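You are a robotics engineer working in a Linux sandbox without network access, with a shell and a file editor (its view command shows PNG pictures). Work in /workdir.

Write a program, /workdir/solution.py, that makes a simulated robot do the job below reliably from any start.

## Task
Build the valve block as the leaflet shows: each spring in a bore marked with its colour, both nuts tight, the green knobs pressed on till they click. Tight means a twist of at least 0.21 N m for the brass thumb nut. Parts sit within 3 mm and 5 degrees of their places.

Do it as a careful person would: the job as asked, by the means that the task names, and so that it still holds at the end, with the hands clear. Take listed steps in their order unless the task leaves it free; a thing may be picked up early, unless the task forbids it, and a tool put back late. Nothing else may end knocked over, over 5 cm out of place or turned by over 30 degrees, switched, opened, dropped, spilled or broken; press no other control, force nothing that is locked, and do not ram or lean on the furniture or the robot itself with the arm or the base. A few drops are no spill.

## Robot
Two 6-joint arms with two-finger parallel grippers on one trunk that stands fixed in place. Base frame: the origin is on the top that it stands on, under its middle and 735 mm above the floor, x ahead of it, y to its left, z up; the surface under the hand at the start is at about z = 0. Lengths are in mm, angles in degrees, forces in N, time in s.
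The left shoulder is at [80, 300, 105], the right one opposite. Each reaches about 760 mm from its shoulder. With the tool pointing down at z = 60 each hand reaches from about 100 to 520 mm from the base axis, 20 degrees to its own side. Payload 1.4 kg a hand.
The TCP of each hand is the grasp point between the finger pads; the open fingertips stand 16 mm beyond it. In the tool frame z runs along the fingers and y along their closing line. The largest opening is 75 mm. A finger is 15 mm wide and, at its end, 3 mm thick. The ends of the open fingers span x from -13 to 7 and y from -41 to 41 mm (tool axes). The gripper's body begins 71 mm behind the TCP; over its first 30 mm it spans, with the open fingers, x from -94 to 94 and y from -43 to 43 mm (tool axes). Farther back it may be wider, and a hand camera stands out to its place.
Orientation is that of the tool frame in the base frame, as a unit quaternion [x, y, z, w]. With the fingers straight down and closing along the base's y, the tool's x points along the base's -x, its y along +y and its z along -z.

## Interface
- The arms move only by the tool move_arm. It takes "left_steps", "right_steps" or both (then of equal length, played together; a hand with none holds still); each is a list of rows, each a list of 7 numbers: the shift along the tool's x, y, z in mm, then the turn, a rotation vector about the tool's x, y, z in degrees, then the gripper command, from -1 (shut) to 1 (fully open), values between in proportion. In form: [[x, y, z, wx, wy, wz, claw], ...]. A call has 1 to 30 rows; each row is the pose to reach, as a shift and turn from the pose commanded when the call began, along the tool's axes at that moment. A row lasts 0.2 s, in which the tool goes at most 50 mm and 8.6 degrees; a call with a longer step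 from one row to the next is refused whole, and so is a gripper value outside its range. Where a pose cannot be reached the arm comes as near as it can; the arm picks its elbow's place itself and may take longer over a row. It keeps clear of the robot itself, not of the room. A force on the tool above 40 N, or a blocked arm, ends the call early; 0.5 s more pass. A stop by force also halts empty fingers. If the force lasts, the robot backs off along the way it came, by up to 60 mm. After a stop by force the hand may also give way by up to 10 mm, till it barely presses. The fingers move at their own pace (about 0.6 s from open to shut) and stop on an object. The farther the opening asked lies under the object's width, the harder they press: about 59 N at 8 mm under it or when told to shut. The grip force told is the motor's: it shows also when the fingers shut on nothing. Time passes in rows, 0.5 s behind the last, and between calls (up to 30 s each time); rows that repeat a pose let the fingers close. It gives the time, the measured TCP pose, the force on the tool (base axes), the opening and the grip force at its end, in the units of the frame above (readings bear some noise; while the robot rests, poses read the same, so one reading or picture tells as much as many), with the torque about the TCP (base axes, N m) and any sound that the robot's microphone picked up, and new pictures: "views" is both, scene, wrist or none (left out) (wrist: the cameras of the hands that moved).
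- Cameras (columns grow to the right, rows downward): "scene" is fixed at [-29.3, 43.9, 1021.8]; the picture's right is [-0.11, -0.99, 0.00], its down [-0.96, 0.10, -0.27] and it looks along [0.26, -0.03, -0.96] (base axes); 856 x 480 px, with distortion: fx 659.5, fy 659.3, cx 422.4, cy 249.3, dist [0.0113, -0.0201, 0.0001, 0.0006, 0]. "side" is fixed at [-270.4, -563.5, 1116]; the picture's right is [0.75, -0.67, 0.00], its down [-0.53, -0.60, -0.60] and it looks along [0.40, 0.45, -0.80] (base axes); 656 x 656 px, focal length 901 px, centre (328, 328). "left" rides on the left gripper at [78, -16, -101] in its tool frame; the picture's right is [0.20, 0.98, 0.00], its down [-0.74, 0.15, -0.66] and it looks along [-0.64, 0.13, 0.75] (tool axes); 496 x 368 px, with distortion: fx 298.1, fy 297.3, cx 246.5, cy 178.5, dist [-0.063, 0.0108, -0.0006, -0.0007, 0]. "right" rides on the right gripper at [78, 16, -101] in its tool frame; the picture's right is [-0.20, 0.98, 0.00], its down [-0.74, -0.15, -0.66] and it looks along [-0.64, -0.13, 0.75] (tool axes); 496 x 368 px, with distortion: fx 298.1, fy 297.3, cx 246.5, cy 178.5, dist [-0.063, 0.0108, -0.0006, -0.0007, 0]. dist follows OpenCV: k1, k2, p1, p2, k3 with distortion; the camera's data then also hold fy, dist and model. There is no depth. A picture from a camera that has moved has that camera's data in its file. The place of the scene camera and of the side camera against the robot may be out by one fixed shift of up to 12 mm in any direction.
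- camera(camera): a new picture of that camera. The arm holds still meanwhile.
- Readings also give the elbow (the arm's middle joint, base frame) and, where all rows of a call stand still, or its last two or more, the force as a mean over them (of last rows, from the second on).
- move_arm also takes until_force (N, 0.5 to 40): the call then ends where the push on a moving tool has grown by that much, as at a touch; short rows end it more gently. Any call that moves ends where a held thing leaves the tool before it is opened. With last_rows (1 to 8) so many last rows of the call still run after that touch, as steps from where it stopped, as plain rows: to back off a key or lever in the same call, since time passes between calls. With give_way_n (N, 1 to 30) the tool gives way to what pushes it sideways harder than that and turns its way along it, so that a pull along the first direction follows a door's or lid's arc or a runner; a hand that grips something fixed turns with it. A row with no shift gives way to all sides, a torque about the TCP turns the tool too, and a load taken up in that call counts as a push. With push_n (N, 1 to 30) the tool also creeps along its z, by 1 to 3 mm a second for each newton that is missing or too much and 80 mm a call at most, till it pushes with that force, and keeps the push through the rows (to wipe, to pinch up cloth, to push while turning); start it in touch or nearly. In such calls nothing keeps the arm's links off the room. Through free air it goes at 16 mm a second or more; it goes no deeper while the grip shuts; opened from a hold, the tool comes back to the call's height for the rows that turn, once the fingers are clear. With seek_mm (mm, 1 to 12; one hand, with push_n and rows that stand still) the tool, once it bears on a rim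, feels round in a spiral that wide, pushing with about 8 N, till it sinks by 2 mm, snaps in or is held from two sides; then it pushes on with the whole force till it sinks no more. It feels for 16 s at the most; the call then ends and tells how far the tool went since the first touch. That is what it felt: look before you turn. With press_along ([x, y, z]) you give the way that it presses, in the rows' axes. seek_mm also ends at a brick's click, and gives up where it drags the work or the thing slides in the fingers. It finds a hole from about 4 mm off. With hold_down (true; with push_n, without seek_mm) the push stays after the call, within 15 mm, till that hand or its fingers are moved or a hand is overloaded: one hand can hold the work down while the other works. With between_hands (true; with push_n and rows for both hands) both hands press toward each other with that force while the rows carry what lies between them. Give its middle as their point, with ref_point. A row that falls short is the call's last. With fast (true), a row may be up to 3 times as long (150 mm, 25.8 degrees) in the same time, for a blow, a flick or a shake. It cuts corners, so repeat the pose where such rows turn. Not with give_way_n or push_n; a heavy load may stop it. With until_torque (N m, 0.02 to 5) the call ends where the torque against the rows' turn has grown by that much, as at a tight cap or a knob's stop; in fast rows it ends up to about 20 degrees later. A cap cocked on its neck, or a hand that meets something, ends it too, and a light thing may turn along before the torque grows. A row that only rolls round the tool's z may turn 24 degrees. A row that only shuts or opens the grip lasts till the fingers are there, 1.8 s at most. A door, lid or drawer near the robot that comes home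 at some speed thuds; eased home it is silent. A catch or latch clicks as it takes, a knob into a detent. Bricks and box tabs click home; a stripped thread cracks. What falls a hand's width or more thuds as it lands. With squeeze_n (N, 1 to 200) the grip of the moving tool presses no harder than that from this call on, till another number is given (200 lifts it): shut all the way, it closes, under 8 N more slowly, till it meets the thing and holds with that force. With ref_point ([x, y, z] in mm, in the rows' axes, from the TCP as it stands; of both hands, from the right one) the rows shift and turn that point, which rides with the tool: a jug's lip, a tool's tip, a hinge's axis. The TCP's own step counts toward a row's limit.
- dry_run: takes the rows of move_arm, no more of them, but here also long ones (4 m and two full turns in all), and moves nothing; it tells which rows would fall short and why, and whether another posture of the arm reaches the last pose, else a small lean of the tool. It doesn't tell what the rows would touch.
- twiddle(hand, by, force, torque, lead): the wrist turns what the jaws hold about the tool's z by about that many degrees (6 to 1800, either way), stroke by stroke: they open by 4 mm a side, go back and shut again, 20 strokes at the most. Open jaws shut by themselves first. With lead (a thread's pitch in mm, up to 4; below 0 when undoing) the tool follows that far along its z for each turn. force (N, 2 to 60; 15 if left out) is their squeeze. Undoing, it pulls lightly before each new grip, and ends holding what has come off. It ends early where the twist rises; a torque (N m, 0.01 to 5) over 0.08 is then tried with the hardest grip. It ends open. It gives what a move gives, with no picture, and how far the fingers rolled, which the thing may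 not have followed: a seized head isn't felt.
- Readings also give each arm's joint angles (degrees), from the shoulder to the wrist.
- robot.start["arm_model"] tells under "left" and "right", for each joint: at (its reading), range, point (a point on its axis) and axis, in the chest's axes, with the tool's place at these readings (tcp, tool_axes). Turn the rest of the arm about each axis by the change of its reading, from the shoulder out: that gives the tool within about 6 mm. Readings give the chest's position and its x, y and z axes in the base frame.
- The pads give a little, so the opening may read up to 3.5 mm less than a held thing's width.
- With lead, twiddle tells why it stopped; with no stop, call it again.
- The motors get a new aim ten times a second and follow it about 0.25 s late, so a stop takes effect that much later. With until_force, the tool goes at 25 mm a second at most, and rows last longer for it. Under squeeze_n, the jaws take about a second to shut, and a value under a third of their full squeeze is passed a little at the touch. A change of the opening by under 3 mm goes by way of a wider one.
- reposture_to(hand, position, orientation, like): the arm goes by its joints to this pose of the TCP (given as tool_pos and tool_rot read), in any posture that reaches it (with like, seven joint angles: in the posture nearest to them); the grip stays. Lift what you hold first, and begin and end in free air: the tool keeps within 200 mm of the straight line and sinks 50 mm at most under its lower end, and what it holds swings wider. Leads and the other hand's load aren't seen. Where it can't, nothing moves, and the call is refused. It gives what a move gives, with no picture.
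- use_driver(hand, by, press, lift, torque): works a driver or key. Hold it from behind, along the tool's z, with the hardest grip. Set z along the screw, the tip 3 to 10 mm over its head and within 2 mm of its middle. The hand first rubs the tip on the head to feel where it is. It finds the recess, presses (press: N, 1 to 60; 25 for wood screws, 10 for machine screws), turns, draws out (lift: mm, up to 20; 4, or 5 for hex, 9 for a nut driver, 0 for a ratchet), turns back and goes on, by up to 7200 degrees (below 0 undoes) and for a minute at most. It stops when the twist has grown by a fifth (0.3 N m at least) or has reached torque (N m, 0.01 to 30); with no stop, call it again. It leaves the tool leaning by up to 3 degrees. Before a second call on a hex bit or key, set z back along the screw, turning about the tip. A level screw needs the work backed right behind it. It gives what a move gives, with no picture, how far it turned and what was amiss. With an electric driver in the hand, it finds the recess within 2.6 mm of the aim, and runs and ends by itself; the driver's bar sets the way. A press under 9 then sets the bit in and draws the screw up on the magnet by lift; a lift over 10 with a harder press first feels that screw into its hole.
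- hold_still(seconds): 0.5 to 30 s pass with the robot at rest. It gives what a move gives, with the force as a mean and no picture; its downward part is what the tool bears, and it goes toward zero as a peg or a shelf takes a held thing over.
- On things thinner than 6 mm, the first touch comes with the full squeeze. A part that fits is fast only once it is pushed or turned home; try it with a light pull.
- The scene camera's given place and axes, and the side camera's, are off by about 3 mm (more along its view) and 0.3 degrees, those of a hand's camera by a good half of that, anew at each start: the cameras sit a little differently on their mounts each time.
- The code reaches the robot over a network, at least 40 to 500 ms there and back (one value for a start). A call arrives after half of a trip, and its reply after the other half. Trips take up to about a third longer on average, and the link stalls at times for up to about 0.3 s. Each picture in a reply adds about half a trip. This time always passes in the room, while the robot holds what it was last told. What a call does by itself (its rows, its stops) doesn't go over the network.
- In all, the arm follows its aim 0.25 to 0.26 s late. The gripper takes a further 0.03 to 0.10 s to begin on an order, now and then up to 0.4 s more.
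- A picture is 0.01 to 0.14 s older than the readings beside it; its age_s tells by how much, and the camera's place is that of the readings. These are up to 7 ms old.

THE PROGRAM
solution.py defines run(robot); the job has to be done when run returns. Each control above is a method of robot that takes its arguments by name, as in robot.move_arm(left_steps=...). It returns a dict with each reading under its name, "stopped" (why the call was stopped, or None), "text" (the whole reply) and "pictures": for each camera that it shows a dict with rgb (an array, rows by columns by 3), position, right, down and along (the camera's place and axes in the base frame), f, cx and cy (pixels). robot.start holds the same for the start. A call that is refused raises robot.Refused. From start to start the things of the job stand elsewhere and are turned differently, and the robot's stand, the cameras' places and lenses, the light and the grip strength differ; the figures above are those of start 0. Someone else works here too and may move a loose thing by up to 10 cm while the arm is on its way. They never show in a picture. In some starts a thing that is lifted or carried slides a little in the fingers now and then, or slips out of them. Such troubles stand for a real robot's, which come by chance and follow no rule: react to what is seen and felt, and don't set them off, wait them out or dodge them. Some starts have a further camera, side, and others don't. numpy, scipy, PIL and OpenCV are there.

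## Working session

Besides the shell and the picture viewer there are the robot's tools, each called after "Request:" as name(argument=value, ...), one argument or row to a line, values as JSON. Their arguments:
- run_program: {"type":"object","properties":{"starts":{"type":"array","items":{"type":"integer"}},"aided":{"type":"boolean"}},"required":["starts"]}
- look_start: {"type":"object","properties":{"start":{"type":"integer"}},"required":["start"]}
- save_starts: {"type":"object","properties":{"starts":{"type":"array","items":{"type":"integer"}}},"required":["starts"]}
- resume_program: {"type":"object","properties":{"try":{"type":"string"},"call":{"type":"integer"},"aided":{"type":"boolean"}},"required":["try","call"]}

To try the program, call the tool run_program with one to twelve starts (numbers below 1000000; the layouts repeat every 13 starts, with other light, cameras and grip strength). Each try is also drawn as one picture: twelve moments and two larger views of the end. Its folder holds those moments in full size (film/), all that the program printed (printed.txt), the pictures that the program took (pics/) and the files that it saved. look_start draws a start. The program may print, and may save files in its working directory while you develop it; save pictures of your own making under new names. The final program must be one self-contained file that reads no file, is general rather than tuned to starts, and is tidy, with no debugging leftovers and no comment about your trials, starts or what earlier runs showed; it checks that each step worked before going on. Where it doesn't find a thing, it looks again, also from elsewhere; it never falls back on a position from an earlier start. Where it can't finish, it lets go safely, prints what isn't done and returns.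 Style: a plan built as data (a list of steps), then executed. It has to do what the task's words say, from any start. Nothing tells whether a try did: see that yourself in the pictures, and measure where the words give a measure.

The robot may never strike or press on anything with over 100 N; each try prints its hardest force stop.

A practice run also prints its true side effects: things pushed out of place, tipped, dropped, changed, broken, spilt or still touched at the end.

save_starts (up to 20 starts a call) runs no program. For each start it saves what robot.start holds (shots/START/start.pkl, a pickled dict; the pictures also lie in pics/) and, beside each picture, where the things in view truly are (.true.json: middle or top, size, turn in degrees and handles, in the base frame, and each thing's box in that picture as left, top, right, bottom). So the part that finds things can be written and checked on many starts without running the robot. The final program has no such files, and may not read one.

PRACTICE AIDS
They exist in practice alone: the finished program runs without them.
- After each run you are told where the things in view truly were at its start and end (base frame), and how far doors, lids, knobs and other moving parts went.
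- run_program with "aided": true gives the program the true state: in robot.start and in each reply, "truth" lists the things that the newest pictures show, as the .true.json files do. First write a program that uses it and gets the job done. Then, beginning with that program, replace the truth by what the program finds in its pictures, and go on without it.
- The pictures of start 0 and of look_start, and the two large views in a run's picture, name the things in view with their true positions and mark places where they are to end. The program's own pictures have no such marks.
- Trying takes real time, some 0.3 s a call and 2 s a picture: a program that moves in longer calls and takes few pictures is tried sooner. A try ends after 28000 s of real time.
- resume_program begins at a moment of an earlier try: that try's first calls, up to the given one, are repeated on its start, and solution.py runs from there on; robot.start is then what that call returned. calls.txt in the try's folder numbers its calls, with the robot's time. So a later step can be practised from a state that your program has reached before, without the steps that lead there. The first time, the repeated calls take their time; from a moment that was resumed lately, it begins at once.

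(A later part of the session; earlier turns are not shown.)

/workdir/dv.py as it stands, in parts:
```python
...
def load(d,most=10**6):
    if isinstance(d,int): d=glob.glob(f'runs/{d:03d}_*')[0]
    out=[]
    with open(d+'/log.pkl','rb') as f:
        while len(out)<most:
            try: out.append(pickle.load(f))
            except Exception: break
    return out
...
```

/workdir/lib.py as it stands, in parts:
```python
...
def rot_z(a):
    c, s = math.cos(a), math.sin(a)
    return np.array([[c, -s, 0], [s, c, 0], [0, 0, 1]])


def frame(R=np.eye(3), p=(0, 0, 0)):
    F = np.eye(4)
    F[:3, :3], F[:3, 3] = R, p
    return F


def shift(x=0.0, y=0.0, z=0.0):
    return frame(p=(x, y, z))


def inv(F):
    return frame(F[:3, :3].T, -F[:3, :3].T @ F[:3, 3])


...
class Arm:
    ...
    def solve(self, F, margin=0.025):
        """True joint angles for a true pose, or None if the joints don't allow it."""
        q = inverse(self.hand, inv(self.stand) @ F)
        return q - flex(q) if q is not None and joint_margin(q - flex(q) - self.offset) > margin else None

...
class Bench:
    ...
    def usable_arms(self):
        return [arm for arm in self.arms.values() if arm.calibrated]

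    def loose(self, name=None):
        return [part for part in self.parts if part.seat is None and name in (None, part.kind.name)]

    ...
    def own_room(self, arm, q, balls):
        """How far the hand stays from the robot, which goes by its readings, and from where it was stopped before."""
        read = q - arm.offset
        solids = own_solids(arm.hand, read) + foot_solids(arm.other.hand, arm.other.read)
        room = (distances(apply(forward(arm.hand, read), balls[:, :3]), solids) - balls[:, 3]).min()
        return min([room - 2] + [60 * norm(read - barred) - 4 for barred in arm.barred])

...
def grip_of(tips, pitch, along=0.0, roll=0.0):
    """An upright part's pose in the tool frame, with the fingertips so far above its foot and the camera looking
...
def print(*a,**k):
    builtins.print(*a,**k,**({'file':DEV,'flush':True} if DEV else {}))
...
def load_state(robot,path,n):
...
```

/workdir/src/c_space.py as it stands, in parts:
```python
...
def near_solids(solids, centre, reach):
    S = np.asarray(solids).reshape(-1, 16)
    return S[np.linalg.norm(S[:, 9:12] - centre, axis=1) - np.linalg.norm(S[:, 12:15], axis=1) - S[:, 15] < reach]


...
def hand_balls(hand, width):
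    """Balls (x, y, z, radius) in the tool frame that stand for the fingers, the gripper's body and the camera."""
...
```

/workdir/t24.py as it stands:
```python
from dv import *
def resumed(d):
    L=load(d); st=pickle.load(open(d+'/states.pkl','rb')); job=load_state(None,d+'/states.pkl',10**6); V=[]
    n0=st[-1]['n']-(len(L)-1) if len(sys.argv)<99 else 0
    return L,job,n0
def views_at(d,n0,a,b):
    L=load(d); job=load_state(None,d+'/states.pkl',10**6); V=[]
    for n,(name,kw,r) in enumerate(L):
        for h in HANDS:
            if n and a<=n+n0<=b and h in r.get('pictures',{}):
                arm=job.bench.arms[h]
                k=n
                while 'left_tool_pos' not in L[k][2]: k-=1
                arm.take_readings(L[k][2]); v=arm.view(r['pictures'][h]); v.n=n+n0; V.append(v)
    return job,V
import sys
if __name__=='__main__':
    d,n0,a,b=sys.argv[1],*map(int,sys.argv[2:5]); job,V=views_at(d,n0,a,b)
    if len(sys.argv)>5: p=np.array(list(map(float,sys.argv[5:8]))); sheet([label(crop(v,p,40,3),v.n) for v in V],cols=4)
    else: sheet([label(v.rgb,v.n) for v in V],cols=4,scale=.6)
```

```bash
cd /workdir && cat src/d_arm.py src/j_survey.py
```

```text
# ---------------------------------------------------------------- one arm

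FRICTION_BAND = np.radians([0.22, 0.55, 0.48, 0.3, 0.33, 0.35])
JOINT_STIFFNESS = np.array([80.0, 80.0, 80.0, 10.0, 10.0, 10.0]) * 1000


class Trouble(Exception):
    """A step did not work."""


class Hitch(Trouble):
    """A step has to be planned anew, but the bench is as it is known."""


class Arm:
    """Keeps the commanded pose and maps between true poses and what the motors read."""

    def __init__(self, robot, hand):
        self.robot, self.hand, self.other = robot, hand, None
        self.offset, self.stand = np.zeros(6), frame()
        self.first_mount = self.mount = self.find_mount(robot.start)
        self.command = read_pose(robot.start, hand)
        self.lead, self.sag = np.zeros(6), np.zeros(6)
        self.opening = FULL_OPENING
        self.gain = 1.0
        self.held, self.grip, self.held_width = None, None, 0.0
        self.heard, self.calibrated, self.adrift, self.barred = "", False, False, []
        self.take_readings(robot.start)

    def find_mount(self, reply):
        """The camera's true place in the tool frame, from how the open fingers show in its picture."""
        picture = reply["pictures"][self.hand]
        given = inv(read_pose(reply, self.hand)) @ View(picture).pose
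        fit = fit_outline(View(picture, given), lambda eye: finger_outline(reply[self.hand + "_width"], eye), frame(),
                          (3, 3, 3, 0.002, 0.002, 0.002), (10, 7, 4, 2.5, 2))
        return inv(fit.pose) @ given if fit.share > 0.5 else given

    def take_readings(self, reply):
        pose, angles = read_pose(reply, self.hand), read_joints(self.hand, reply[self.hand + "_joint angles"])
        pose[:3, :3] = rot(0.6 * gap(pose, forward(self.hand, angles))[3:]) @ pose[:3, :3]
        q = inverse(self.hand, pose)
        self.read = angles if q is None else angles + wrap(q - angles)
        self.width = reply[self.hand + "_width"]
        self.heard += " " + reply["heard"] if reply.get("heard") else ""
        self.reply = reply

    @property
    def q(self):
        return self.read + self.offset

    @property
    def pose(self):
        return self.pose_at(self.q)

    def pose_at(self, q):
        return self.stand @ forward(self.hand, q + flex(q))

    def solve(self, F, margin=0.025):
        """True joint angles for a true pose, or None if the joints don't allow it."""
        q = inverse(self.hand, inv(self.stand) @ F)
        return q - flex(q) if q is not None and joint_margin(q - flex(q) - self.offset) > margin else None

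    def lifted(self, F, rise):
        """True joint angles for the tool so far above F, leaning outward as little as the wrist needs."""
        axis = unit(np.cross(F[:3, 3] - arm_base(self.hand), UP))
        postures = (self.solve(nudge(F, np.r_[0, 0, rise, lean * axis])) for lean in np.arange(0, 0.6, 0.03))
        return next((q for q in postures if q is not None), None)

    def line(self, goal, step=15.0, start=None):
        """Joint angles along the straight way to a pose."""
        start = self.pose if start is None else start
        d = gap(start, goal)
        n = int(max(norm(d[:3]) / step, norm(d[3:]) / (step * 0.004))) + 1
        path = [self.solve(nudge(start, d * k / n), 0.0) for k in range(1, n + 1)]
        return None if any(q is None for q in path) else path

    def sweep(self, goal, start=None, pace=1.0):
        """Joint angles along the joints' own way to a posture, eased at both ends."""
        start = self.q if start is None else start
        poses = [forward(self.hand, start + (goal - start) * t) for t in np.linspace(0, 1, 9)]
        steps = np.array([gap(a, b) for a, b in zip(poses, poses[1:])])
        size = 8 / pace * max(np.linalg.norm(steps[:, :3], axis=1).max() / 36, np.linalg.norm(steps[:, 3:], axis=1).max() / 0.105)
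        shares = np.ones(int(size) + 1) if size < 1.5 else np.r_[0.5, np.ones(int(size)), 0.5]
        return [start + (goal - start) * t for t in np.cumsum(shares) / shares.sum()]

    def balls(self, width=None, part=None, grip=None):
        """The hand, and the part that it holds or would hold, as balls in the tool frame."""
        part, grip = (self.held, self.grip) if part is None else (part, grip)
        balls = hand_balls(self.hand, max(self.width, self.opening) if width is None else width)
        if part is None:
            return balls
        load = part.balls()
        return np.vstack([balls, np.c_[apply(grip, load[:, :3]), load[:, 3]]])

    def aim(self, q, push=0.0):
        """What to tell the motors so that the soft, rubbing joints go to q and press down by push."""
        spring = jacobian(self.hand, q)[2] * ((self.held.weight if self.held else 0.0) - push) / JOINT_STIFFNESS
        aim = q - self.offset + self.sag + FRICTION_BAND * self.lead + spring
        return forward(self.hand, np.clip(aim, JOINT_LOW + 0.002, JOINT_HIGH - 0.002))

    def aims(self, path, push):
        out, last = [], self.q
        for q, force in zip(path, np.broadcast_to(push, len(path))):
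            self.lead = np.clip(self.lead + (q - last) / 0.002, -1, 1)
            out.append(self.aim(q, force))
            last = q
        return out

    def play(self, poses, look=False, **options):
        """Sends poses as the motors are to read them; gives the last reply."""
        rows, claw = [], 2 * self.opening / FULL_OPENING - 1
        if self.adrift:
            self.regain_command()
        for last, pose in zip([self.command] + poses, poses):
            d = gap(last, pose)
            n = int(max(norm(d[:3]) / 47, norm(d[3:]) / 0.14)) + 1
            rows += [nudge(last, d * k / n) for k in range(1, n + 1)]
        while rows:
            n = 1
            while n < min(30, len(rows)) and norm(gap(self.command, rows[n])[3:]) < 2.6:
                n += 1
            steps = [inv(self.command) @ pose for pose in rows[:n]]
            steps = [[float(a) for a in (*D[:3, 3], *np.degrees(rot_vec(D[:3, :3])), claw)] for D in steps]
            views = "wrist" if look and n == len(rows) else "none"
            reply = self.robot.move_arm(**{self.hand + "_steps": steps}, views=views, **options)
            self.take_readings(reply)
            self.command = rows[n - 1]
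            rows = rows[self.check_move(reply, rows[:n]):]
        return reply

    def check_move(self, reply, rows):
        """Tells how many of the rows are done. An arm that is called blocked, but is at its row and bears no force, goes on."""
        stopped = reply["stopped"] or ("out of reach" if "out of reach" in reply["text"] else "")
        if stopped:
            self.other.adrift = True
            self.regain_command()
        if self.held and (self.width < 0.85 * self.held_width - 2 or "left the tool" in stopped):
            part, self.held = self.held, None
            with contextlib.suppress(Trouble):
                self.open(self.held_width + 9)
            raise Trouble("the %s slipped out of the %s hand" % (part.kind.name, self.hand))
        if "left the tool" in stopped:
            raise Hitch("the %s hand lost its grip" % self.hand)
        if stopped == "out of reach" or "robot's body" in stopped:
            self.barred.append(self.read)
            raise Hitch("the %s arm was kept from its goal" % self.hand)
        row = re.search(r"row (\d+).*blocked", stopped)
        done = min(int(row[1]), len(rows)) if row else len(rows)
        if stopped and not (row and norm(gap(self.command, rows[done - 1])[:3]) < 12 and norm(reply[self.hand + "_ft_force"]) < 8):
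            raise Trouble("the %s arm was %s" % (self.hand, stopped))
        return done

    def regain_command(self):
        """After a stop, which changes both arms' commanded poses, sets this one's to where its tool stands."""
        self.command, self.lead, self.adrift = forward(self.hand, self.read), np.zeros(6), True
        with contextlib.suppress(self.robot.Refused):
            self.take_readings(self.robot.reposture_to(
                hand=self.hand, position=[float(a) for a in self.command[:3, 3]],
                orientation=[float(a) for a in Rotation.from_matrix(self.command[:3, :3]).as_quat()],
                like=self.reply[self.hand + "_joint angles"]))
            self.adrift = False

    def follow(self, path, push=0.0, look=False, rest=False, **options):
        """Moves along a path of true joint angles. With rest, the motors end without strain; with look, gives the
        picture at the end."""
        if path is None:
            raise Trouble("the %s arm cannot go that way" % self.hand)
        aims = self.aims(path, push)
        if look or rest:
            self.lead = np.zeros(6)
            aims += [aims[-1], self.aim(path[-1])]
        reply = self.play(aims, look, **options)
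        return self.view(reply["pictures"][self.hand]) if look else None

    def reach(self, *goals, step=7.0, look=False):
        """Goes straight from goal to goal through free air, and learns from its miss how the joints sag."""
        path, start = [], self.pose
        for goal in goals:
            leg = self.line(goal, step, start)
            if leg is None:
                raise Trouble("the %s arm cannot go that way" % self.hand)
            path, start = path + leg, goal
        view = self.follow(path, look=look, rest=True)
        self.sag = np.clip(self.sag + 0.3 * np.clip(path[-1] - self.q, -0.005, 0.005), -0.008, 0.008)
        return view

    def settle(self, goal, within):
        """Makes up for the height by which the rubbing joints have missed a pose."""
        for share in (0.3, 0.7):
            miss = gap(self.pose, goal)[2]
            if abs(miss) > within and not self.held_up(goal):
                self.follow(self.line(shift(z=share * miss) @ goal, 3.0), rest=True)

    def held_up(self, goal):
        """Whether the hand rests on something above a pose."""
        return gap(self.pose, goal)[2] < -4.5 and self.reply[self.hand + "_ft_force"][2] > 6

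    def centre(self, goal, point, lever=0.0, within=0.6):
        """Small turns of the wrist alone bring a point of the tool (and, by that lever, its heading) over its goal."""
        for _ in range(3):
            miss = np.r_[(apply(goal, point) - apply(self.pose, point))[:2], gap(self.pose, goal)[5]]
            if norm(miss * (1, 1, lever)) < within:
                break
            J = jacobian(self.hand, self.q)[:, 3:]
            J[:3] += np.cross(J[3:].T, self.pose[:3, :3] @ point).T
            turn = np.r_[0, 0, 0, np.clip(np.linalg.solve(J[[0, 1, 5]], miss * (1, 1, lever > 0)), -0.02, 0.02)]
            self.follow([self.q + turn], rest=True)

    def rise(self, by, look=False):
        """Lifts the tool straight up."""
        start = self.pose
        path = [self.lifted(start, z) for z in np.linspace(0, by, int(by / 9) + 2)[1:]]
        return self.follow([q for q in path if q is not None] or None, look=look)

    def twist(self):
        """The clockwise twist that the tool gives, in N m: as the last joint strains, and as the robot reckons it."""
        strain = self.read[5] - inverse(self.hand, self.command)[5]
        return (strain - FRICTION_BAND[5]) * JOINT_STIFFNESS[5] / 1000, self.reply[self.hand + "_torque"][2]

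    def grasp(self, squeeze):
        self.opening = 0.0
        self.play([self.command], squeeze_n=float(squeeze))
        self.held_width = self.width

    def open(self, width):
        self.opening = min(width, FULL_OPENING)
        self.play([self.command])

    def look(self):
        reply = self.robot.camera(camera=self.hand)
        return self.view(reply["pictures"][self.hand])

    def view(self, picture):
        view = View(picture, self.pose @ self.mount)
        view.arm, view.read = self, self.read
        view.free = gripper_mask(view, self.mount, self.width)
        if self.held:
            view.hide(apply(self.pose @ self.grip, self.held.balls()[:, :3]))
        self.gain = view.balance(self.gain)
        return view
# ---------------------------------------------------------------- looking round

# Postures of the left arm in degrees, without its first joint; the right arm's are their mirror images.
WIDE, OUTWARD, INWARD = (-2, 0, 82, -35, 105), (-8, 2, 84, 0, 0), (-20, 10, 84, 15, 105)
TUCKED, TUCKED_BACK = (-34, 26, 82, -36, 105), (-34, 26, 82, 36, -105)
SURE = 0.7
PARKED = (100, (-5, 8, 80, 0, 0))
ROUND = ([(turn, WIDE) for turn in (100, 70, 40, 10, -20, -45, -68)] + [(turn, OUTWARD) for turn in (-50, -15, 20, 55)]
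         + [(turn, INWARD) for turn in (110, 55, 0, -55)] + [(turn, TUCKED) for turn in (-78, -45, -10, 30, 70, 115)]
         + [(turn, TUCKED_BACK) for turn in (15, 50, 85)])


def posture(arm, turn, rest):
    s = SIDE[arm.hand]
    return np.radians(np.array([turn, *rest]) * (s, 1, 1, 1, s, s)) + arm.offset


class Scout:
    """Finds the body and the parts with the hands' cameras, and calibrates the arms on them."""

    def __init__(self, bench):
        self.bench, self.arms = bench, bench.arms
        self.views, self.sightings, self.ruled_out = [], [], []

    def go(self, arm, goal, look=False):
        if goal is None:
            raise Trouble("the %s arm cannot reach its goal" % arm.hand)
        if np.abs(arm.other.q - posture(arm.other, *PARKED))[:3].max() > 0.35:
            self.park(arm.other)
        return arm.follow(self.bench.way(arm, goal), look=look)

    def park(self, arm):
        arm.follow(self.bench.way(arm, posture(arm, *PARKED)))

    def stand_back(self):
        """From the starting pose, up and round to the side."""
        for arm in self.arms.values():
            arm.opening = 2.0
            arm.follow(arm.sweep(np.r_[arm.q[0], posture(arm, *PARKED)[1:]]) + arm.sweep(posture(arm, *PARKED), np.r_[arm.q[0], posture(arm, *PARKED)[1:]]))

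    def look_round(self, turned=0.0):
        """Each hand in turn passes high over its half of the bench."""
        self.views = []
        for arm in self.arms.values():
            arm.opening = 2.0
            self.views += [arm.follow(arm.sweep(posture(arm, min(turn + turned, 115), rest)), look=True) for turn, rest in ROUND]
            arm.follow(arm.sweep(posture(arm, *PARKED)))

    def survey(self):
        self.stand_back()
        for turned in (0.0, 12.0, 6.0):
            self.look_round(turned)
            if sum(map(self.note_body, self.views)):
                break
        else:
            raise Trouble("the valve body is nowhere to be seen")
        self.adjust()
        self.take_stock()
        for arm in self.arms.values():
            self.study_body(arm)
            self.adjust()
        self.take_stock()

    def survey_again(self, turned):
        """Looks round anew, also for parts that have fallen over."""
        bench = self.bench
        standing = [part for part in bench.loose() if not part.moved and part.upright]
        for arm in self.arms.values():
            self.park(arm)
        self.look_round(turned)
        self.take_stock()
        for kind in KINDS.values():
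            if kind.steps and self.misses(kind):
                for part in self.spot(kind, self.trusted_views(), Grid(*BENCH, 3.0), 10):
                    rivals = [other for other in bench.loose() if other.kind.steps and distances(other.middle[None], part.solids())[0] < 5]
                    if all(other.score < part.score for other in rivals):
                        bench.parts = [other for other in bench.parts if other not in rivals] + [part]
        for part in bench.loose():
            part.moved = not (part.upright and any(p.kind is part.kind and norm(p.middle - part.middle) < 6 for p in standing))
        bench.chart()

    def misses(self, kind):
        return sum(part.kind is kind and part.score > SURE for part in self.bench.parts) < kind.count

    def forget_doubtful(self):
        """Drops what looked faintly like a part, on bare wood, where all parts of that kind are known."""
        bench = self.bench
        bench.parts = [p for p in bench.parts if p.score > 0.3 or self.misses(p.kind) or not bench.bare[bench.grid.index(p.middle)]]

    def note_body(self, view):
        """Searches a picture for the body, without help from earlier ones."""
        found = search_body(view)
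        if found:
            fit, colours = found
            if self.bench.body is None:
                self.bench.body = Body(frame(rot_z(yaw_of(fit.pose)), (*fit.pose[:2, 3], BODY_HEIGHT)), colours)
            if fit.pose[:3, 0] @ self.bench.body.pose[:3, 0] < 0:
                fit.pose = fit.pose @ frame(rot_z(math.pi))
            self.sightings.append(Sighting(view, self.bench.body, fit))
            view.arm.calibrated = True
        return bool(found)

    def trusted_views(self):
        return [view for view in self.views if view.arm.calibrated]

    def adjust(self):
        """Calibrates, fits the body anew in every picture that shows enough of it, and calibrates again."""
        body = self.bench.body
        calibrate(self.arms, self.sightings)
        views = self.trusted_views()
        self.sightings = [s for s in self.sightings if s.thing is not body]
        for view in views:
            replace_view(view)
            fit = fit_outline(view, body_outline(body.colours), body.pose, (8, 8, 8, 0.03, 0.03, 0.03))
            if fit.count > 50 and fit.share > 0.6:
                self.sightings.append(Sighting(view, body, fit))
        calibrate(self.arms, self.sightings)
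        for view in self.views:
            replace_view(view)

    def take_stock(self):
        """Lists the loose parts anew and charts the bench."""
        bench, views = self.bench, self.trusted_views()
        bench.map_surfaces(views)
        bench.parts = bench.fitted()
        for kind in KINDS.values():
            bench.parts += self.find_round(kind, views) if kind.steps else self.find_plate(kind, views)
        bench.chart()

    def find_round(self, kind, views):
        bench, found = self.bench, []
        for rest in kind.rests:
            for score, x, y in search(views, Grid(*BENCH, 2.0), rest + kind.height, kind.look, kind.radius):
                borne = bench.share_round(bench.cork if rest else bench.bare, x, y, kind.radius + 10) > 0.3
                apart = distances(np.array([(x, y, 25.0)]), bench.body.solids())[0] > kind.radius - 3
                apart &= all(norm(other.pose[:2, 3] - (x, y)) > 21 for other in found)
                if score > 0.35 and borne and apart and bench.share_round(bench.bare, x, y, 110) > 0.15:
                    found.append(self.doubted(Part(kind, shift(x, y, rest), score * (1.0 if rest == kind.rests[0] else 0.4))))
        return found

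    def doubted(self, part):
        """The part, less sure for each close look that has found none there."""
        part.score *= 0.4 ** sum(other.kind is part.kind and norm((other.middle - part.middle)[:2]) < 12 for other in self.ruled_out)
        return part

    def likely_places(self, kind, views, grid, known):
        """Where the pictures agree on a small patch of a kind's tint, on the bench or on what stands there; best first."""
        bench, places = self.bench, []
        cells = bench.grid.index(grid.points(0.0))
        wood, cork = (cv2.dilate(surface.astype(np.uint8), disc(20, bench.grid.cell))[cells] > 0 for surface in (bench.bare, bench.cork))
        for rest in (0.0, 10.0, RACK_HEIGHT, 30.0, BODY_HEIGHT + 2, BODY_HEIGHT + 14):
            total, count = mosaic(views, grid, rest + kind.radius, *kind.tint)
            near, far = (cv2.GaussianBlur(total / (count + 0.5), (0, 0), size * kind.radius / grid.cell) for size in (0.6, 2.5))
            share, some = np.zeros(grid.shape, np.float32), np.nonzero(near - far > 0.1)
            apart = distances(grid.points(rest + kind.radius)[some], known)
            borne = (wood[some] & (rest <= 10)) | (cork[some] & (rest <= RACK_HEIGHT)) | (apart < kind.radius + 8)
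            share[some] = (near - far)[some] * borne * (apart > 0.6 * kind.radius)
            places += [(score, np.array([x, y, rest + kind.radius])) for score, x, y in peaks(share, grid, 20.0, 0.1)]
        places = [place for _, place in sorted(places, key=lambda p: -p[0])]
        return [place for k, place in enumerate(places) if all(norm((place - better)[:2]) > 18 for better in places[:k])]

    def spot(self, kind, views, grid, most, again=None):
        """Parts of a kind in any attitude, other than those known for sure; again is one to find anew."""
        sure = [part for part in self.bench.parts if part is not again and part.score > SURE]
        known, found = MAST + ARM_PLATES + [s for thing in [self.bench.body] + sure for s in thing.solids()], []
        places = [apply(again.pose, (0, 0, kind.steps[0][0] / 2))] if again else []
        for place in (places + self.likely_places(kind, views, grid, known))[:most]:
            near = sorted((v for v in views if v.sees(v.project(place))), key=lambda v: norm(v.pose[:3, 3] - place))[:5]
            part = fit_round(kind, near, place, [again.pose] if again else []) if near else None
            if part and part.score > 0.55 and distances(part.middle[None], known)[0] > 2:
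                found.append(self.doubted(part))
        return [part for k, part in enumerate(found) if all(norm(part.middle - other.middle) > 12 for other in found[:k])]

    def find_plate(self, kind, views):
        if self.bench.fitted(kind.name):
            return []
        grid = Grid(*BENCH, 4.0)
        total, count = mosaic(views, grid, 16.0, kind.look)
        cells = grid.points(25.0)
        likely = cv2.dilate(self.bench.bare.astype(np.uint8), disc(45, self.bench.grid.cell))[self.bench.grid.index(cells)]
        total[distances(cells.reshape(-1, 3), self.bench.body.solids()).reshape(grid.shape) < 5] = 0
        for _, x, y, yaw in search_plate(total / (count + 1e-3), grid, likely):
            place = np.array([x, y, 10.0])
            near = sorted((v for v in views if v.sees(v.project(place))), key=lambda v: norm(v.pose[:3, 3] - place))[:6]
            fit = fit_plate(kind, near, frame(rot_z(yaw), place)) if near else None
            if fit and fit.share > 0.45:
                return [Part(kind, fit.pose)]
        return []

    def close_looks(self, target, count=2, pitches=(0, 15, 30)):
        """Pictures of a place from nearby, with a clear sight and from sides as far apart as can be had."""
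        arms, choice = sorted(self.bench.usable_arms(), key=lambda arm: norm(arm_base(arm.hand) - target)), []
        for reaches, pitches, margin in (((220, 300), pitches, 25.0), ((220, 400), np.arange(-30, 46, 15), 12.0)):
            for (arm, handy), (reach, near) in itertools.product(zip(arms, (1.0, 0.6)), zip(reaches, (1.0, 0.75))):
                arm.opening = 2.0
                choice += [(arm, q, handy * near * np.clip(clear / 22, 0.2, 1))
                           for q, clear in self.bench.viewpoints(arm, target, reach, pitches, margin)]
            if len(choice) >= count:
                break
        if not choice:
            raise Trouble("no hand can look at that place")
        sides = unit(np.array([(arm.pose_at(q) @ arm.mount)[:3, 3] - target for arm, q, _ in choice]))
        merits = np.array([merit for _, _, merit in choice])
        chosen = [int(np.argmax(merits * (1 + 0.3 * np.linalg.norm(sides - merits @ sides / merits.sum(), axis=1))))]
        while len(chosen) < count:
            chosen.append(int(np.argmax(merits * np.linalg.norm(sides[:, None] - sides[chosen], axis=2).min(1).clip(0, 1))))
        return [self.go(*choice[k][:2], look=True) for k in sorted(chosen, key=lambda k: arms.index(choice[k][0]))]

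    def examine(self, part, within=20.0):
        """Finds how a part lies from close by."""
        kind, at, views = part.kind, part.middle[:2], self.close_looks(part.middle, 3)
        if kind.steps:
            found = self.spot(kind, views, Grid(at - within - 50, at + within + 50, 2.0), 4, part)
        else:
            fit = fit_plate(kind, views, part.pose)
            found = [Part(kind, fit.pose, fit.share)] * (fit.share > 0.45)
        found = [other for other in found if norm(other.middle[:2] - at) < within]
        print("  examine", kind.name, part.middle, [(round(p.score, 2), p.middle, p.pose[:3, 2], round(np.degrees(yaw_of(p.pose)))) for p in found], "call", self.arms["left"].robot.n)  #dev
        if not found:
            self.ruled_out.append(part)
            raise Trouble("the %s is not where it was" % kind.name)
        part.pose, part.moved = max(found, key=lambda other: other.score - norm(other.middle[:2] - at) / 300).pose, False

    def study_body(self, arm, count=6):
        """Close looks at the body from postures as unlike each other as can be had."""
        target = self.bench.body.pose[:3, 3]
        for reach in (210, 300, 400, 480):
            choice = [q for q, _ in self.bench.viewpoints(arm, target, reach, (0, 15, 30), 40.0, 55.0)]
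            if len(choice) >= 3:
                break
        chosen = []
        while choice and len(chosen) < count:
            apart = [min([norm((q - p) * (2, 2, 2, 2, 2, 1)) for p in chosen] or [abs(q[5])]) for q in choice]
            chosen.append(choice.pop(int(np.argmax(apart))))
        for q in sorted(chosen, key=lambda q: -q[5] * SIDE[arm.hand]):
            self.views.append(self.go(arm, q, look=True))
            self.note_body(self.views[-1])
```

```bash
cd /workdir && python3 t24.py runs/038_start115 0 404 470 && python3 - <<'E'
from dv import *
L=load('runs/038_start115')
for n in range(412,426):
    name,kw,r=L[n]; print(n,name,[k for k in kw if 'steps' in k],r.get('left_tool_pos'),r.get('left_ft_force'),r.get('stopped'),list(r.get('pictures',{})))
E
```

```text
412 move_arm ['left_steps'] [198.3, -179.2, 147.5] [0.0, 0.0, 0.8] None ['left']
413 move_arm ['left_steps'] [171.4, -289.4, 49.3] [0.8, -1.8, 0.0] None ['left']
414 move_arm ['left_steps'] [165.3, -290.5, 41.7] [0.0, -0.2, -0.7] None []
415 move_arm ['left_steps'] [162.6, -289.3, 41.8] [0.7, -1.0, 0.6] None []
416 move_arm ['left_steps'] [162.4, -288.5, 45.3] [-1.9, 5.6, -1.0] None []
417 move_arm ['left_steps'] [163.0, -290.4, 41.2] [1.5, -3.0, 0.4] None []
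418 move_arm ['left_steps'] [196.1, -280.6, 31.3] [0.4, 0.5, -0.9] None []
419 move_arm ['left_steps'] [195.9, -279.4, 56.1] [-3.8, 7.0, -1.5] None []
420 move_arm ['left_steps'] [479.0, 401.0, 177.0] [1.8, -0.6, 0.5] None []
421 move_arm ['left_steps'] [18.7, 525.2, 169.3] [0.2, -0.7, 0.2] None []
422 move_arm ['right_steps'] [18.7, 525.0, 169.0] [-0.9, 0.0, -0.1] None []
423 move_arm ['right_steps'] [18.7, 524.9, 168.9] [-0.1, 0.4, 0.5] None ['right']
424 move_arm ['right_steps'] [18.7, 524.9, 168.5] [0.1, -0.9, 0.3] None []
425 move_arm ['right_steps'] [18.7, 524.8, 168.3] [-0.3, -0.8, 0.5] None ['right']
```

View /workdir/v/a.png

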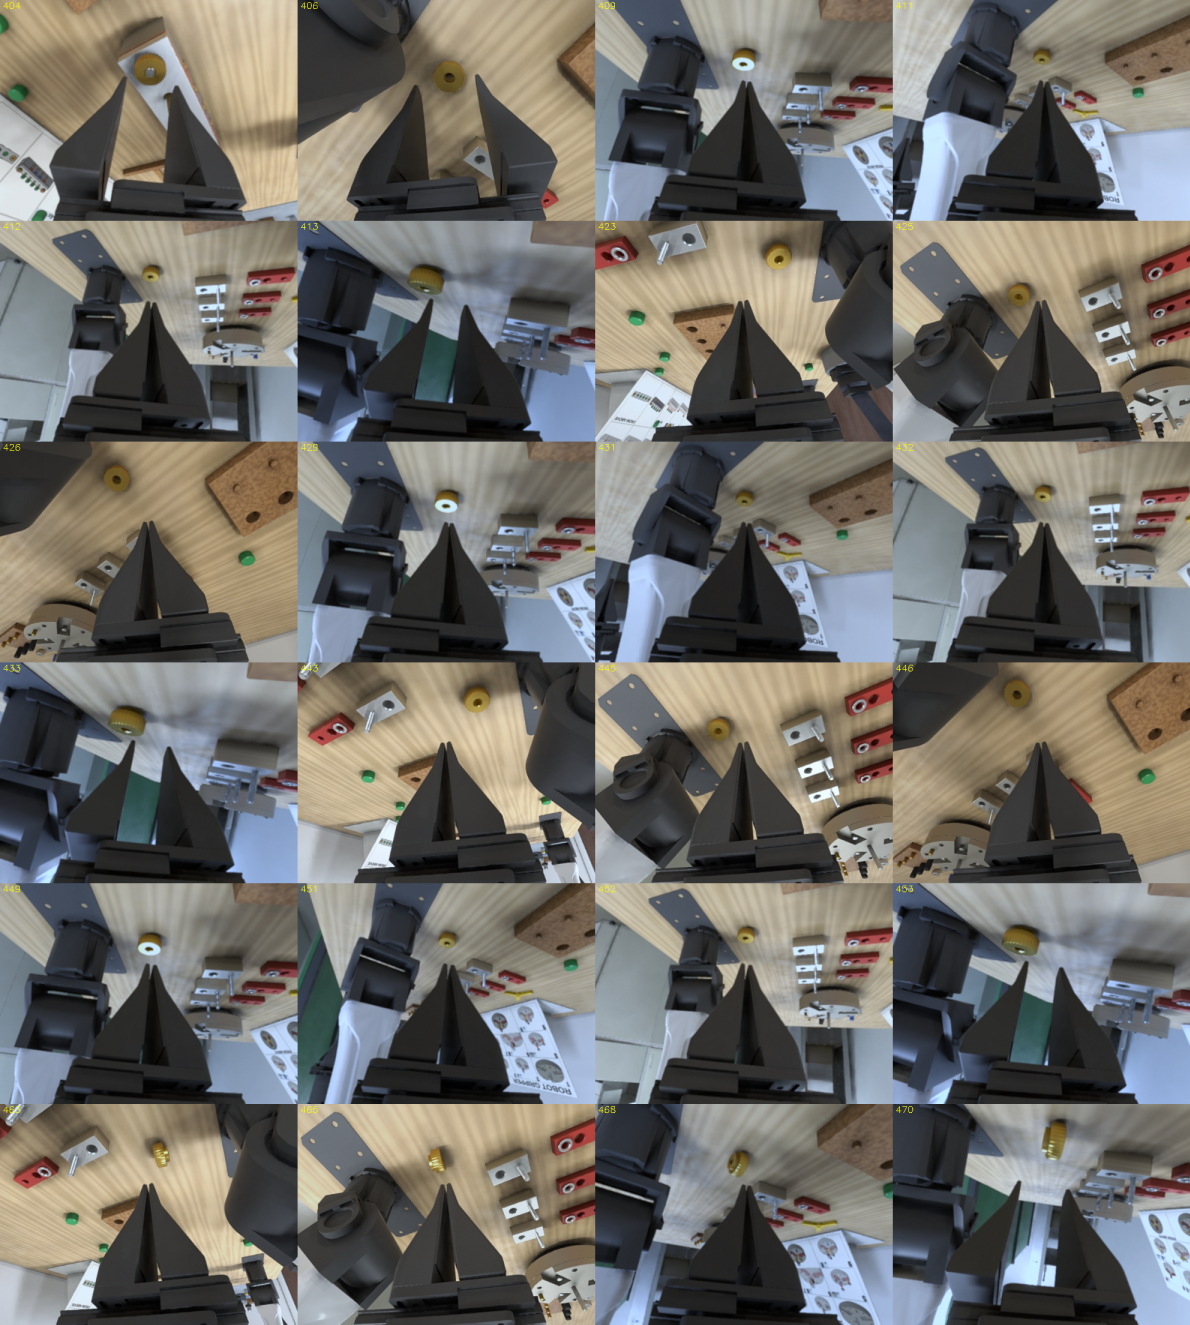

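```bash
cd /workdir && cat src/c_space.py | sed -n 1,111p; cat > t41.py <<'E'
from dv import *
import sys,time
for d,n in (('runs/038_start115',404),('runs/038_start102',468),('runs/038_start103',380)):
    job=load_state(None,d+'/states.pkl',n); b=job.bench; P=job.planner
    nut=b.loose('nut')[0]; print(d,nut.pose[:3,3])
    if '103' in d: nut.pose=shift(118.3,374.1,0)
    else: nut.pose=shift(145.5,-298.5,0)
    for arm in b.usable_arms():
        obstacles=near_solids(b.obstacles(arm,[nut],alone=True),nut.middle,500)
        res=[]
        for pitch in range(-34,50,3):
          for tips in (nut.kind.tips,nut.kind.tips+3):
            grip=grip_of(tips,np.radians(pitch))
            for yaw in range(-180,180,3):
                pose=nut.pose@frame(rot_z(np.radians(yaw)))
                qs=[arm.solve(shift(z=r)@pose@inv(grip),0.04) for r in (0,12,24)]
                if any(q is None for q in qs): continue
                balls=hand_balls(arm.hand,37)
                room=min(b.room(arm,q,balls,obstacles) for q in qs)
                if room>0: res.append((round(room,1),pitch,yaw,tips,round(min(b.own_room(arm,q,balls) for q in qs),1)))
        print(arm.hand,len(res),sorted(res)[::-1][:14])
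E
python3 t41.py
```

```text
# ---------------------------------------------------------------- room to move

def solid(F, hx, hy, hz, round_by=0.0):
    """A box about F with half sizes hx, hy, hz, grown in its x-y plane by round_by (so also a cylinder)."""
    return np.r_[F[:3, :3].ravel(), F[:3, 3], hx, hy, hz, round_by]


def rod(a, b, radius):
    a, b = np.asarray(a, float), np.asarray(b, float)
    return solid(frame(axes_along(b - a), (a + b) / 2), 0, 0, norm(b - a) / 2, radius)


def axes_along(z):
    z = unit(np.asarray(z, float))
    x = unit(np.cross((0.0, 1.0, 0.0) if abs(z[1]) < 0.9 else (1.0, 0.0, 0.0), z))
    return np.array([x, np.cross(z, x), z]).T


def distances(points, solids):
    """Signed distance of each point from the nearest solid."""
    if not len(solids):
        return np.full(len(points), 1e3)
    S = np.asarray(solids)
    local = np.abs((points[None] - S[:, None, 9:12]) @ S[:, :9].reshape(-1, 3, 3)) - S[:, None, 12:15]
    x, y, z = local[..., 0], local[..., 1], local[..., 2]
    flat = np.hypot(np.maximum(x, 0), np.maximum(y, 0)) + np.minimum(np.maximum(x, y), 0) - S[:, 15:]
    return (np.hypot(np.maximum(flat, 0), np.maximum(z, 0)) + np.minimum(np.maximum(flat, z), 0)).min(0)


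def near_solids(solids, centre, reach):
    S = np.asarray(solids).reshape(-1, 16)
    return S[np.linalg.norm(S[:, 9:12] - centre, axis=1) - np.linalg.norm(S[:, 12:15], axis=1) - S[:, 15] < reach]


FULL_OPENING = 75.0
# A finger's cross sections in the tool frame: z, front x, back x, thickness.
FINGER = np.array([(16, 6, -7, 3), (9, 7, -13, 4), (0, 7, -19, 5), (-11, 7, -25, 6.8), (-20, 7, -30, 10.5),
                   (-31, 7, -36, 15), (-42, 8, -44, 19.5), (-53, 8, -60, 24), (-62, 9, -94, 24)], float)
FINGER_POINTS = np.array([(x, y, z) for z, front, back, thick in FINGER for y in (0.0, thick)
                          for x in np.linspace(front, back, int((front - back) / 9) + 2)])
HAND_BODY = np.array([(x, y, -81, 10) for x in np.linspace(2, -84, 6) for y in np.linspace(-34, 34, 5)], float)
MAST = [rod((0, 0, 0), (0, 0, 100), 58), rod((0, -4, 100), (-220, -8, 700), 30)]


def hand_balls(hand, width):
    """Balls (x, y, z, radius) in the tool frame that stand for the fingers, the gripper's body and the camera."""
    one = FINGER_POINTS + (0, width / 2, 0)
    points = np.vstack([one, one * (1, -1, 1)])
    y = -16 * SIDE[hand]
    return np.vstack([np.c_[points, np.zeros(len(points))], HAND_BODY,
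                      [(86, y, -110, 19), (50, y / 2, -112, 9), (-44, 0, -110, 36), (-80, 0, -92, 20)]])


def clears_bench(tool, balls):
    """Whether the fingertips stay just above the bench, and the rest of the hand well above it."""
    return (apply(tool, balls[:, :3])[:, 2] - balls[:, 3] - 6 * (balls[:, 2] < -40)).min() > 0.4


def link_balls(hand, q):
    """Balls in the base frame for the wrist and the forearm."""
    _, p, axes = chain(hand, q)
    along = [p[2] + (p[3] - p[2]) * t for t in (0.0, 0.35, 0.7, 1.0)]
    return np.c_[np.array(along + [p[4], p[4] + 68 * axes[4]]), (50, 42, 42, 45, 40, 46)]


def foot_solids(hand, q):
    """An arm's foot and shoulder, as large as the robot takes them when it keeps clear of itself."""
    _, p, axes = chain(hand, q)
    foot, shoulder = p[0] * (1, 1, 0), p[1] - 7 * UP - 0.15 * (p[1] - p[0])
    return [solid(shift(*foot), 42, 110, 55), rod(foot, p[0], 59), rod(shoulder - 19 * axes[1], shoulder + 19 * axes[1], 56)]


def own_solids(hand, q):
    p = chain(hand, q)[1]
    return foot_solids(hand, q) + [rod(p[1], p[2], 38)]


def arm_solids(hand, q):
    """An arm with the wide berth that the other one gives it; its foot comes first."""
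    F, p, axes = chain(hand, q)
    return [rod(p[0] * (1, 1, 0), p[0] + 35 * UP, 52), rod(p[1], p[2] + 40 * unit(p[2] - p[1]), 75), rod(p[2], p[3], 80),
            rod(p[3], p[4] + 80 * axes[4], 75), solid(F @ shift(0, 0, -80), 120, 85, 120)]


def gripper_mask(view, mount, width, margin=4, behind=-45.0):
    """1 where the hand's camera looks past its own gripper, of whose fingers all counts from x = behind on."""
    mask = np.zeros(view.raw.shape[:2], np.uint8)
    to_camera = inv(mount)
    pieces = [[(x, y, z) for x in (11, -60) for y in (-46, 46) for z in (-61, -100)]]
    for s in (1, -1):
        for a, b in zip(FINGER[:-1], FINGER[1:]):
            pieces.append([(x, s * (width / 2 + y), z) for z, front, back, thick in (a, b)
                           for x in (front, max(back + 3, behind)) for y in (0, thick - 0.5)])
    for piece in pieces:
        uv = view.pixels(apply(to_camera, piece))
        cv2.fillConvexPoly(mask, cv2.convexHull(np.round(uv).astype(np.int32)), 1)
    return 1.0 - cv2.dilate(mask, cv2.getStructuringElement(cv2.MORPH_ELLIPSE, (2 * margin + 1,) * 2)).astype(np.float32)


def finger_outline(width, eye):
    """The open fingers' silhouette in the tool frame, as seen from eye."""
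    outline = Outline()
    edges = (((6.5, 2.55, 14), (7, 5.7, -6), 10, 1), ((7, 6.55, -12), (7, 20.7, -46), 16, 1), ((-13, -0.15, 8), (-42, 0.15, -40), 20, -1))
    for s in (1, -1):
        for a, b, n, way in edges:
            a, b = ((np.array(p) + (0, width / 2, 0)) * (1, s, 1) for p in (a, b))
            out = unit(np.cross(b - a, eye - a))
            face = unit(np.cross(out, b - a))
            outline.line(a, b, out * np.sign(out[1] * s * way), n, "light", 1, face * np.sign(face @ (eye - a)))
        outline.add((6, s * (width / 2 + 1.2), 15.2), UP, "light", 1, np.array([1.0, 0.0, 0.0]), 5.0)
    return outline
runs/038_start115 [ 148. -302.    0.]
left 1 [(7.0, -34, 42, 6.0, np.float64(7.0))]
right 3 [(1.5, -16, -36, 6.0, np.float64(1.5)), (1.2, -16, -36, 9.0, np.float64(1.2)), (0.2, -16, -33, 9.0, np.float64(0.2))]
runs/038_start102 [ 145.67 -300.55    0.  ]
left 2 [(6.6, -34, 42, 6.0, np.float64(7.0)), (0.6, 47, -132, 9.0, np.float64(4.7))]
right 3 [(1.3, -16, -36, 6.0, np.float64(1.3)), (1.1, -16, -36, 9.0, np.float64(1.1)), (0.1, -19, -42, 9.0, np.float64(0.1))]
runs/038_start103 [122. 376.   0.]
left 62 [(3.8, -16, 3, 9.0, np.float64(4.3)), (3.8, -16, 3, 6.0, np.float64(4.6)), (3.6, -19, 0, 9.0, np.float64(4.6)), (3.1, -16, 0, 6.0, np.float64(3.1)), (2.7, -16, 0, 9.0, np.float64(2.7)), (2.1, -16, 6, 9.0, np.float64(2.2)), (2.1, -34, 78, 9.0, np.float64(2.1)), (2.0, -13, 3, 9.0, np.float64(2.0)), (1.9, -13, 3, 6.0, np.float64(1.9)), (1.9, -34, 75, 9.0, np.float64(1.9)), (1.8, -16, 6, 6.0, np.float64(1.8)), (1.7, -34, 72, 9.0, np.float64(1.7)), (1.6, -19, 3, 9.0, np.float64(6.0)), (1.6, -19, -3, 9.0, np.float64(3.1))]
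```

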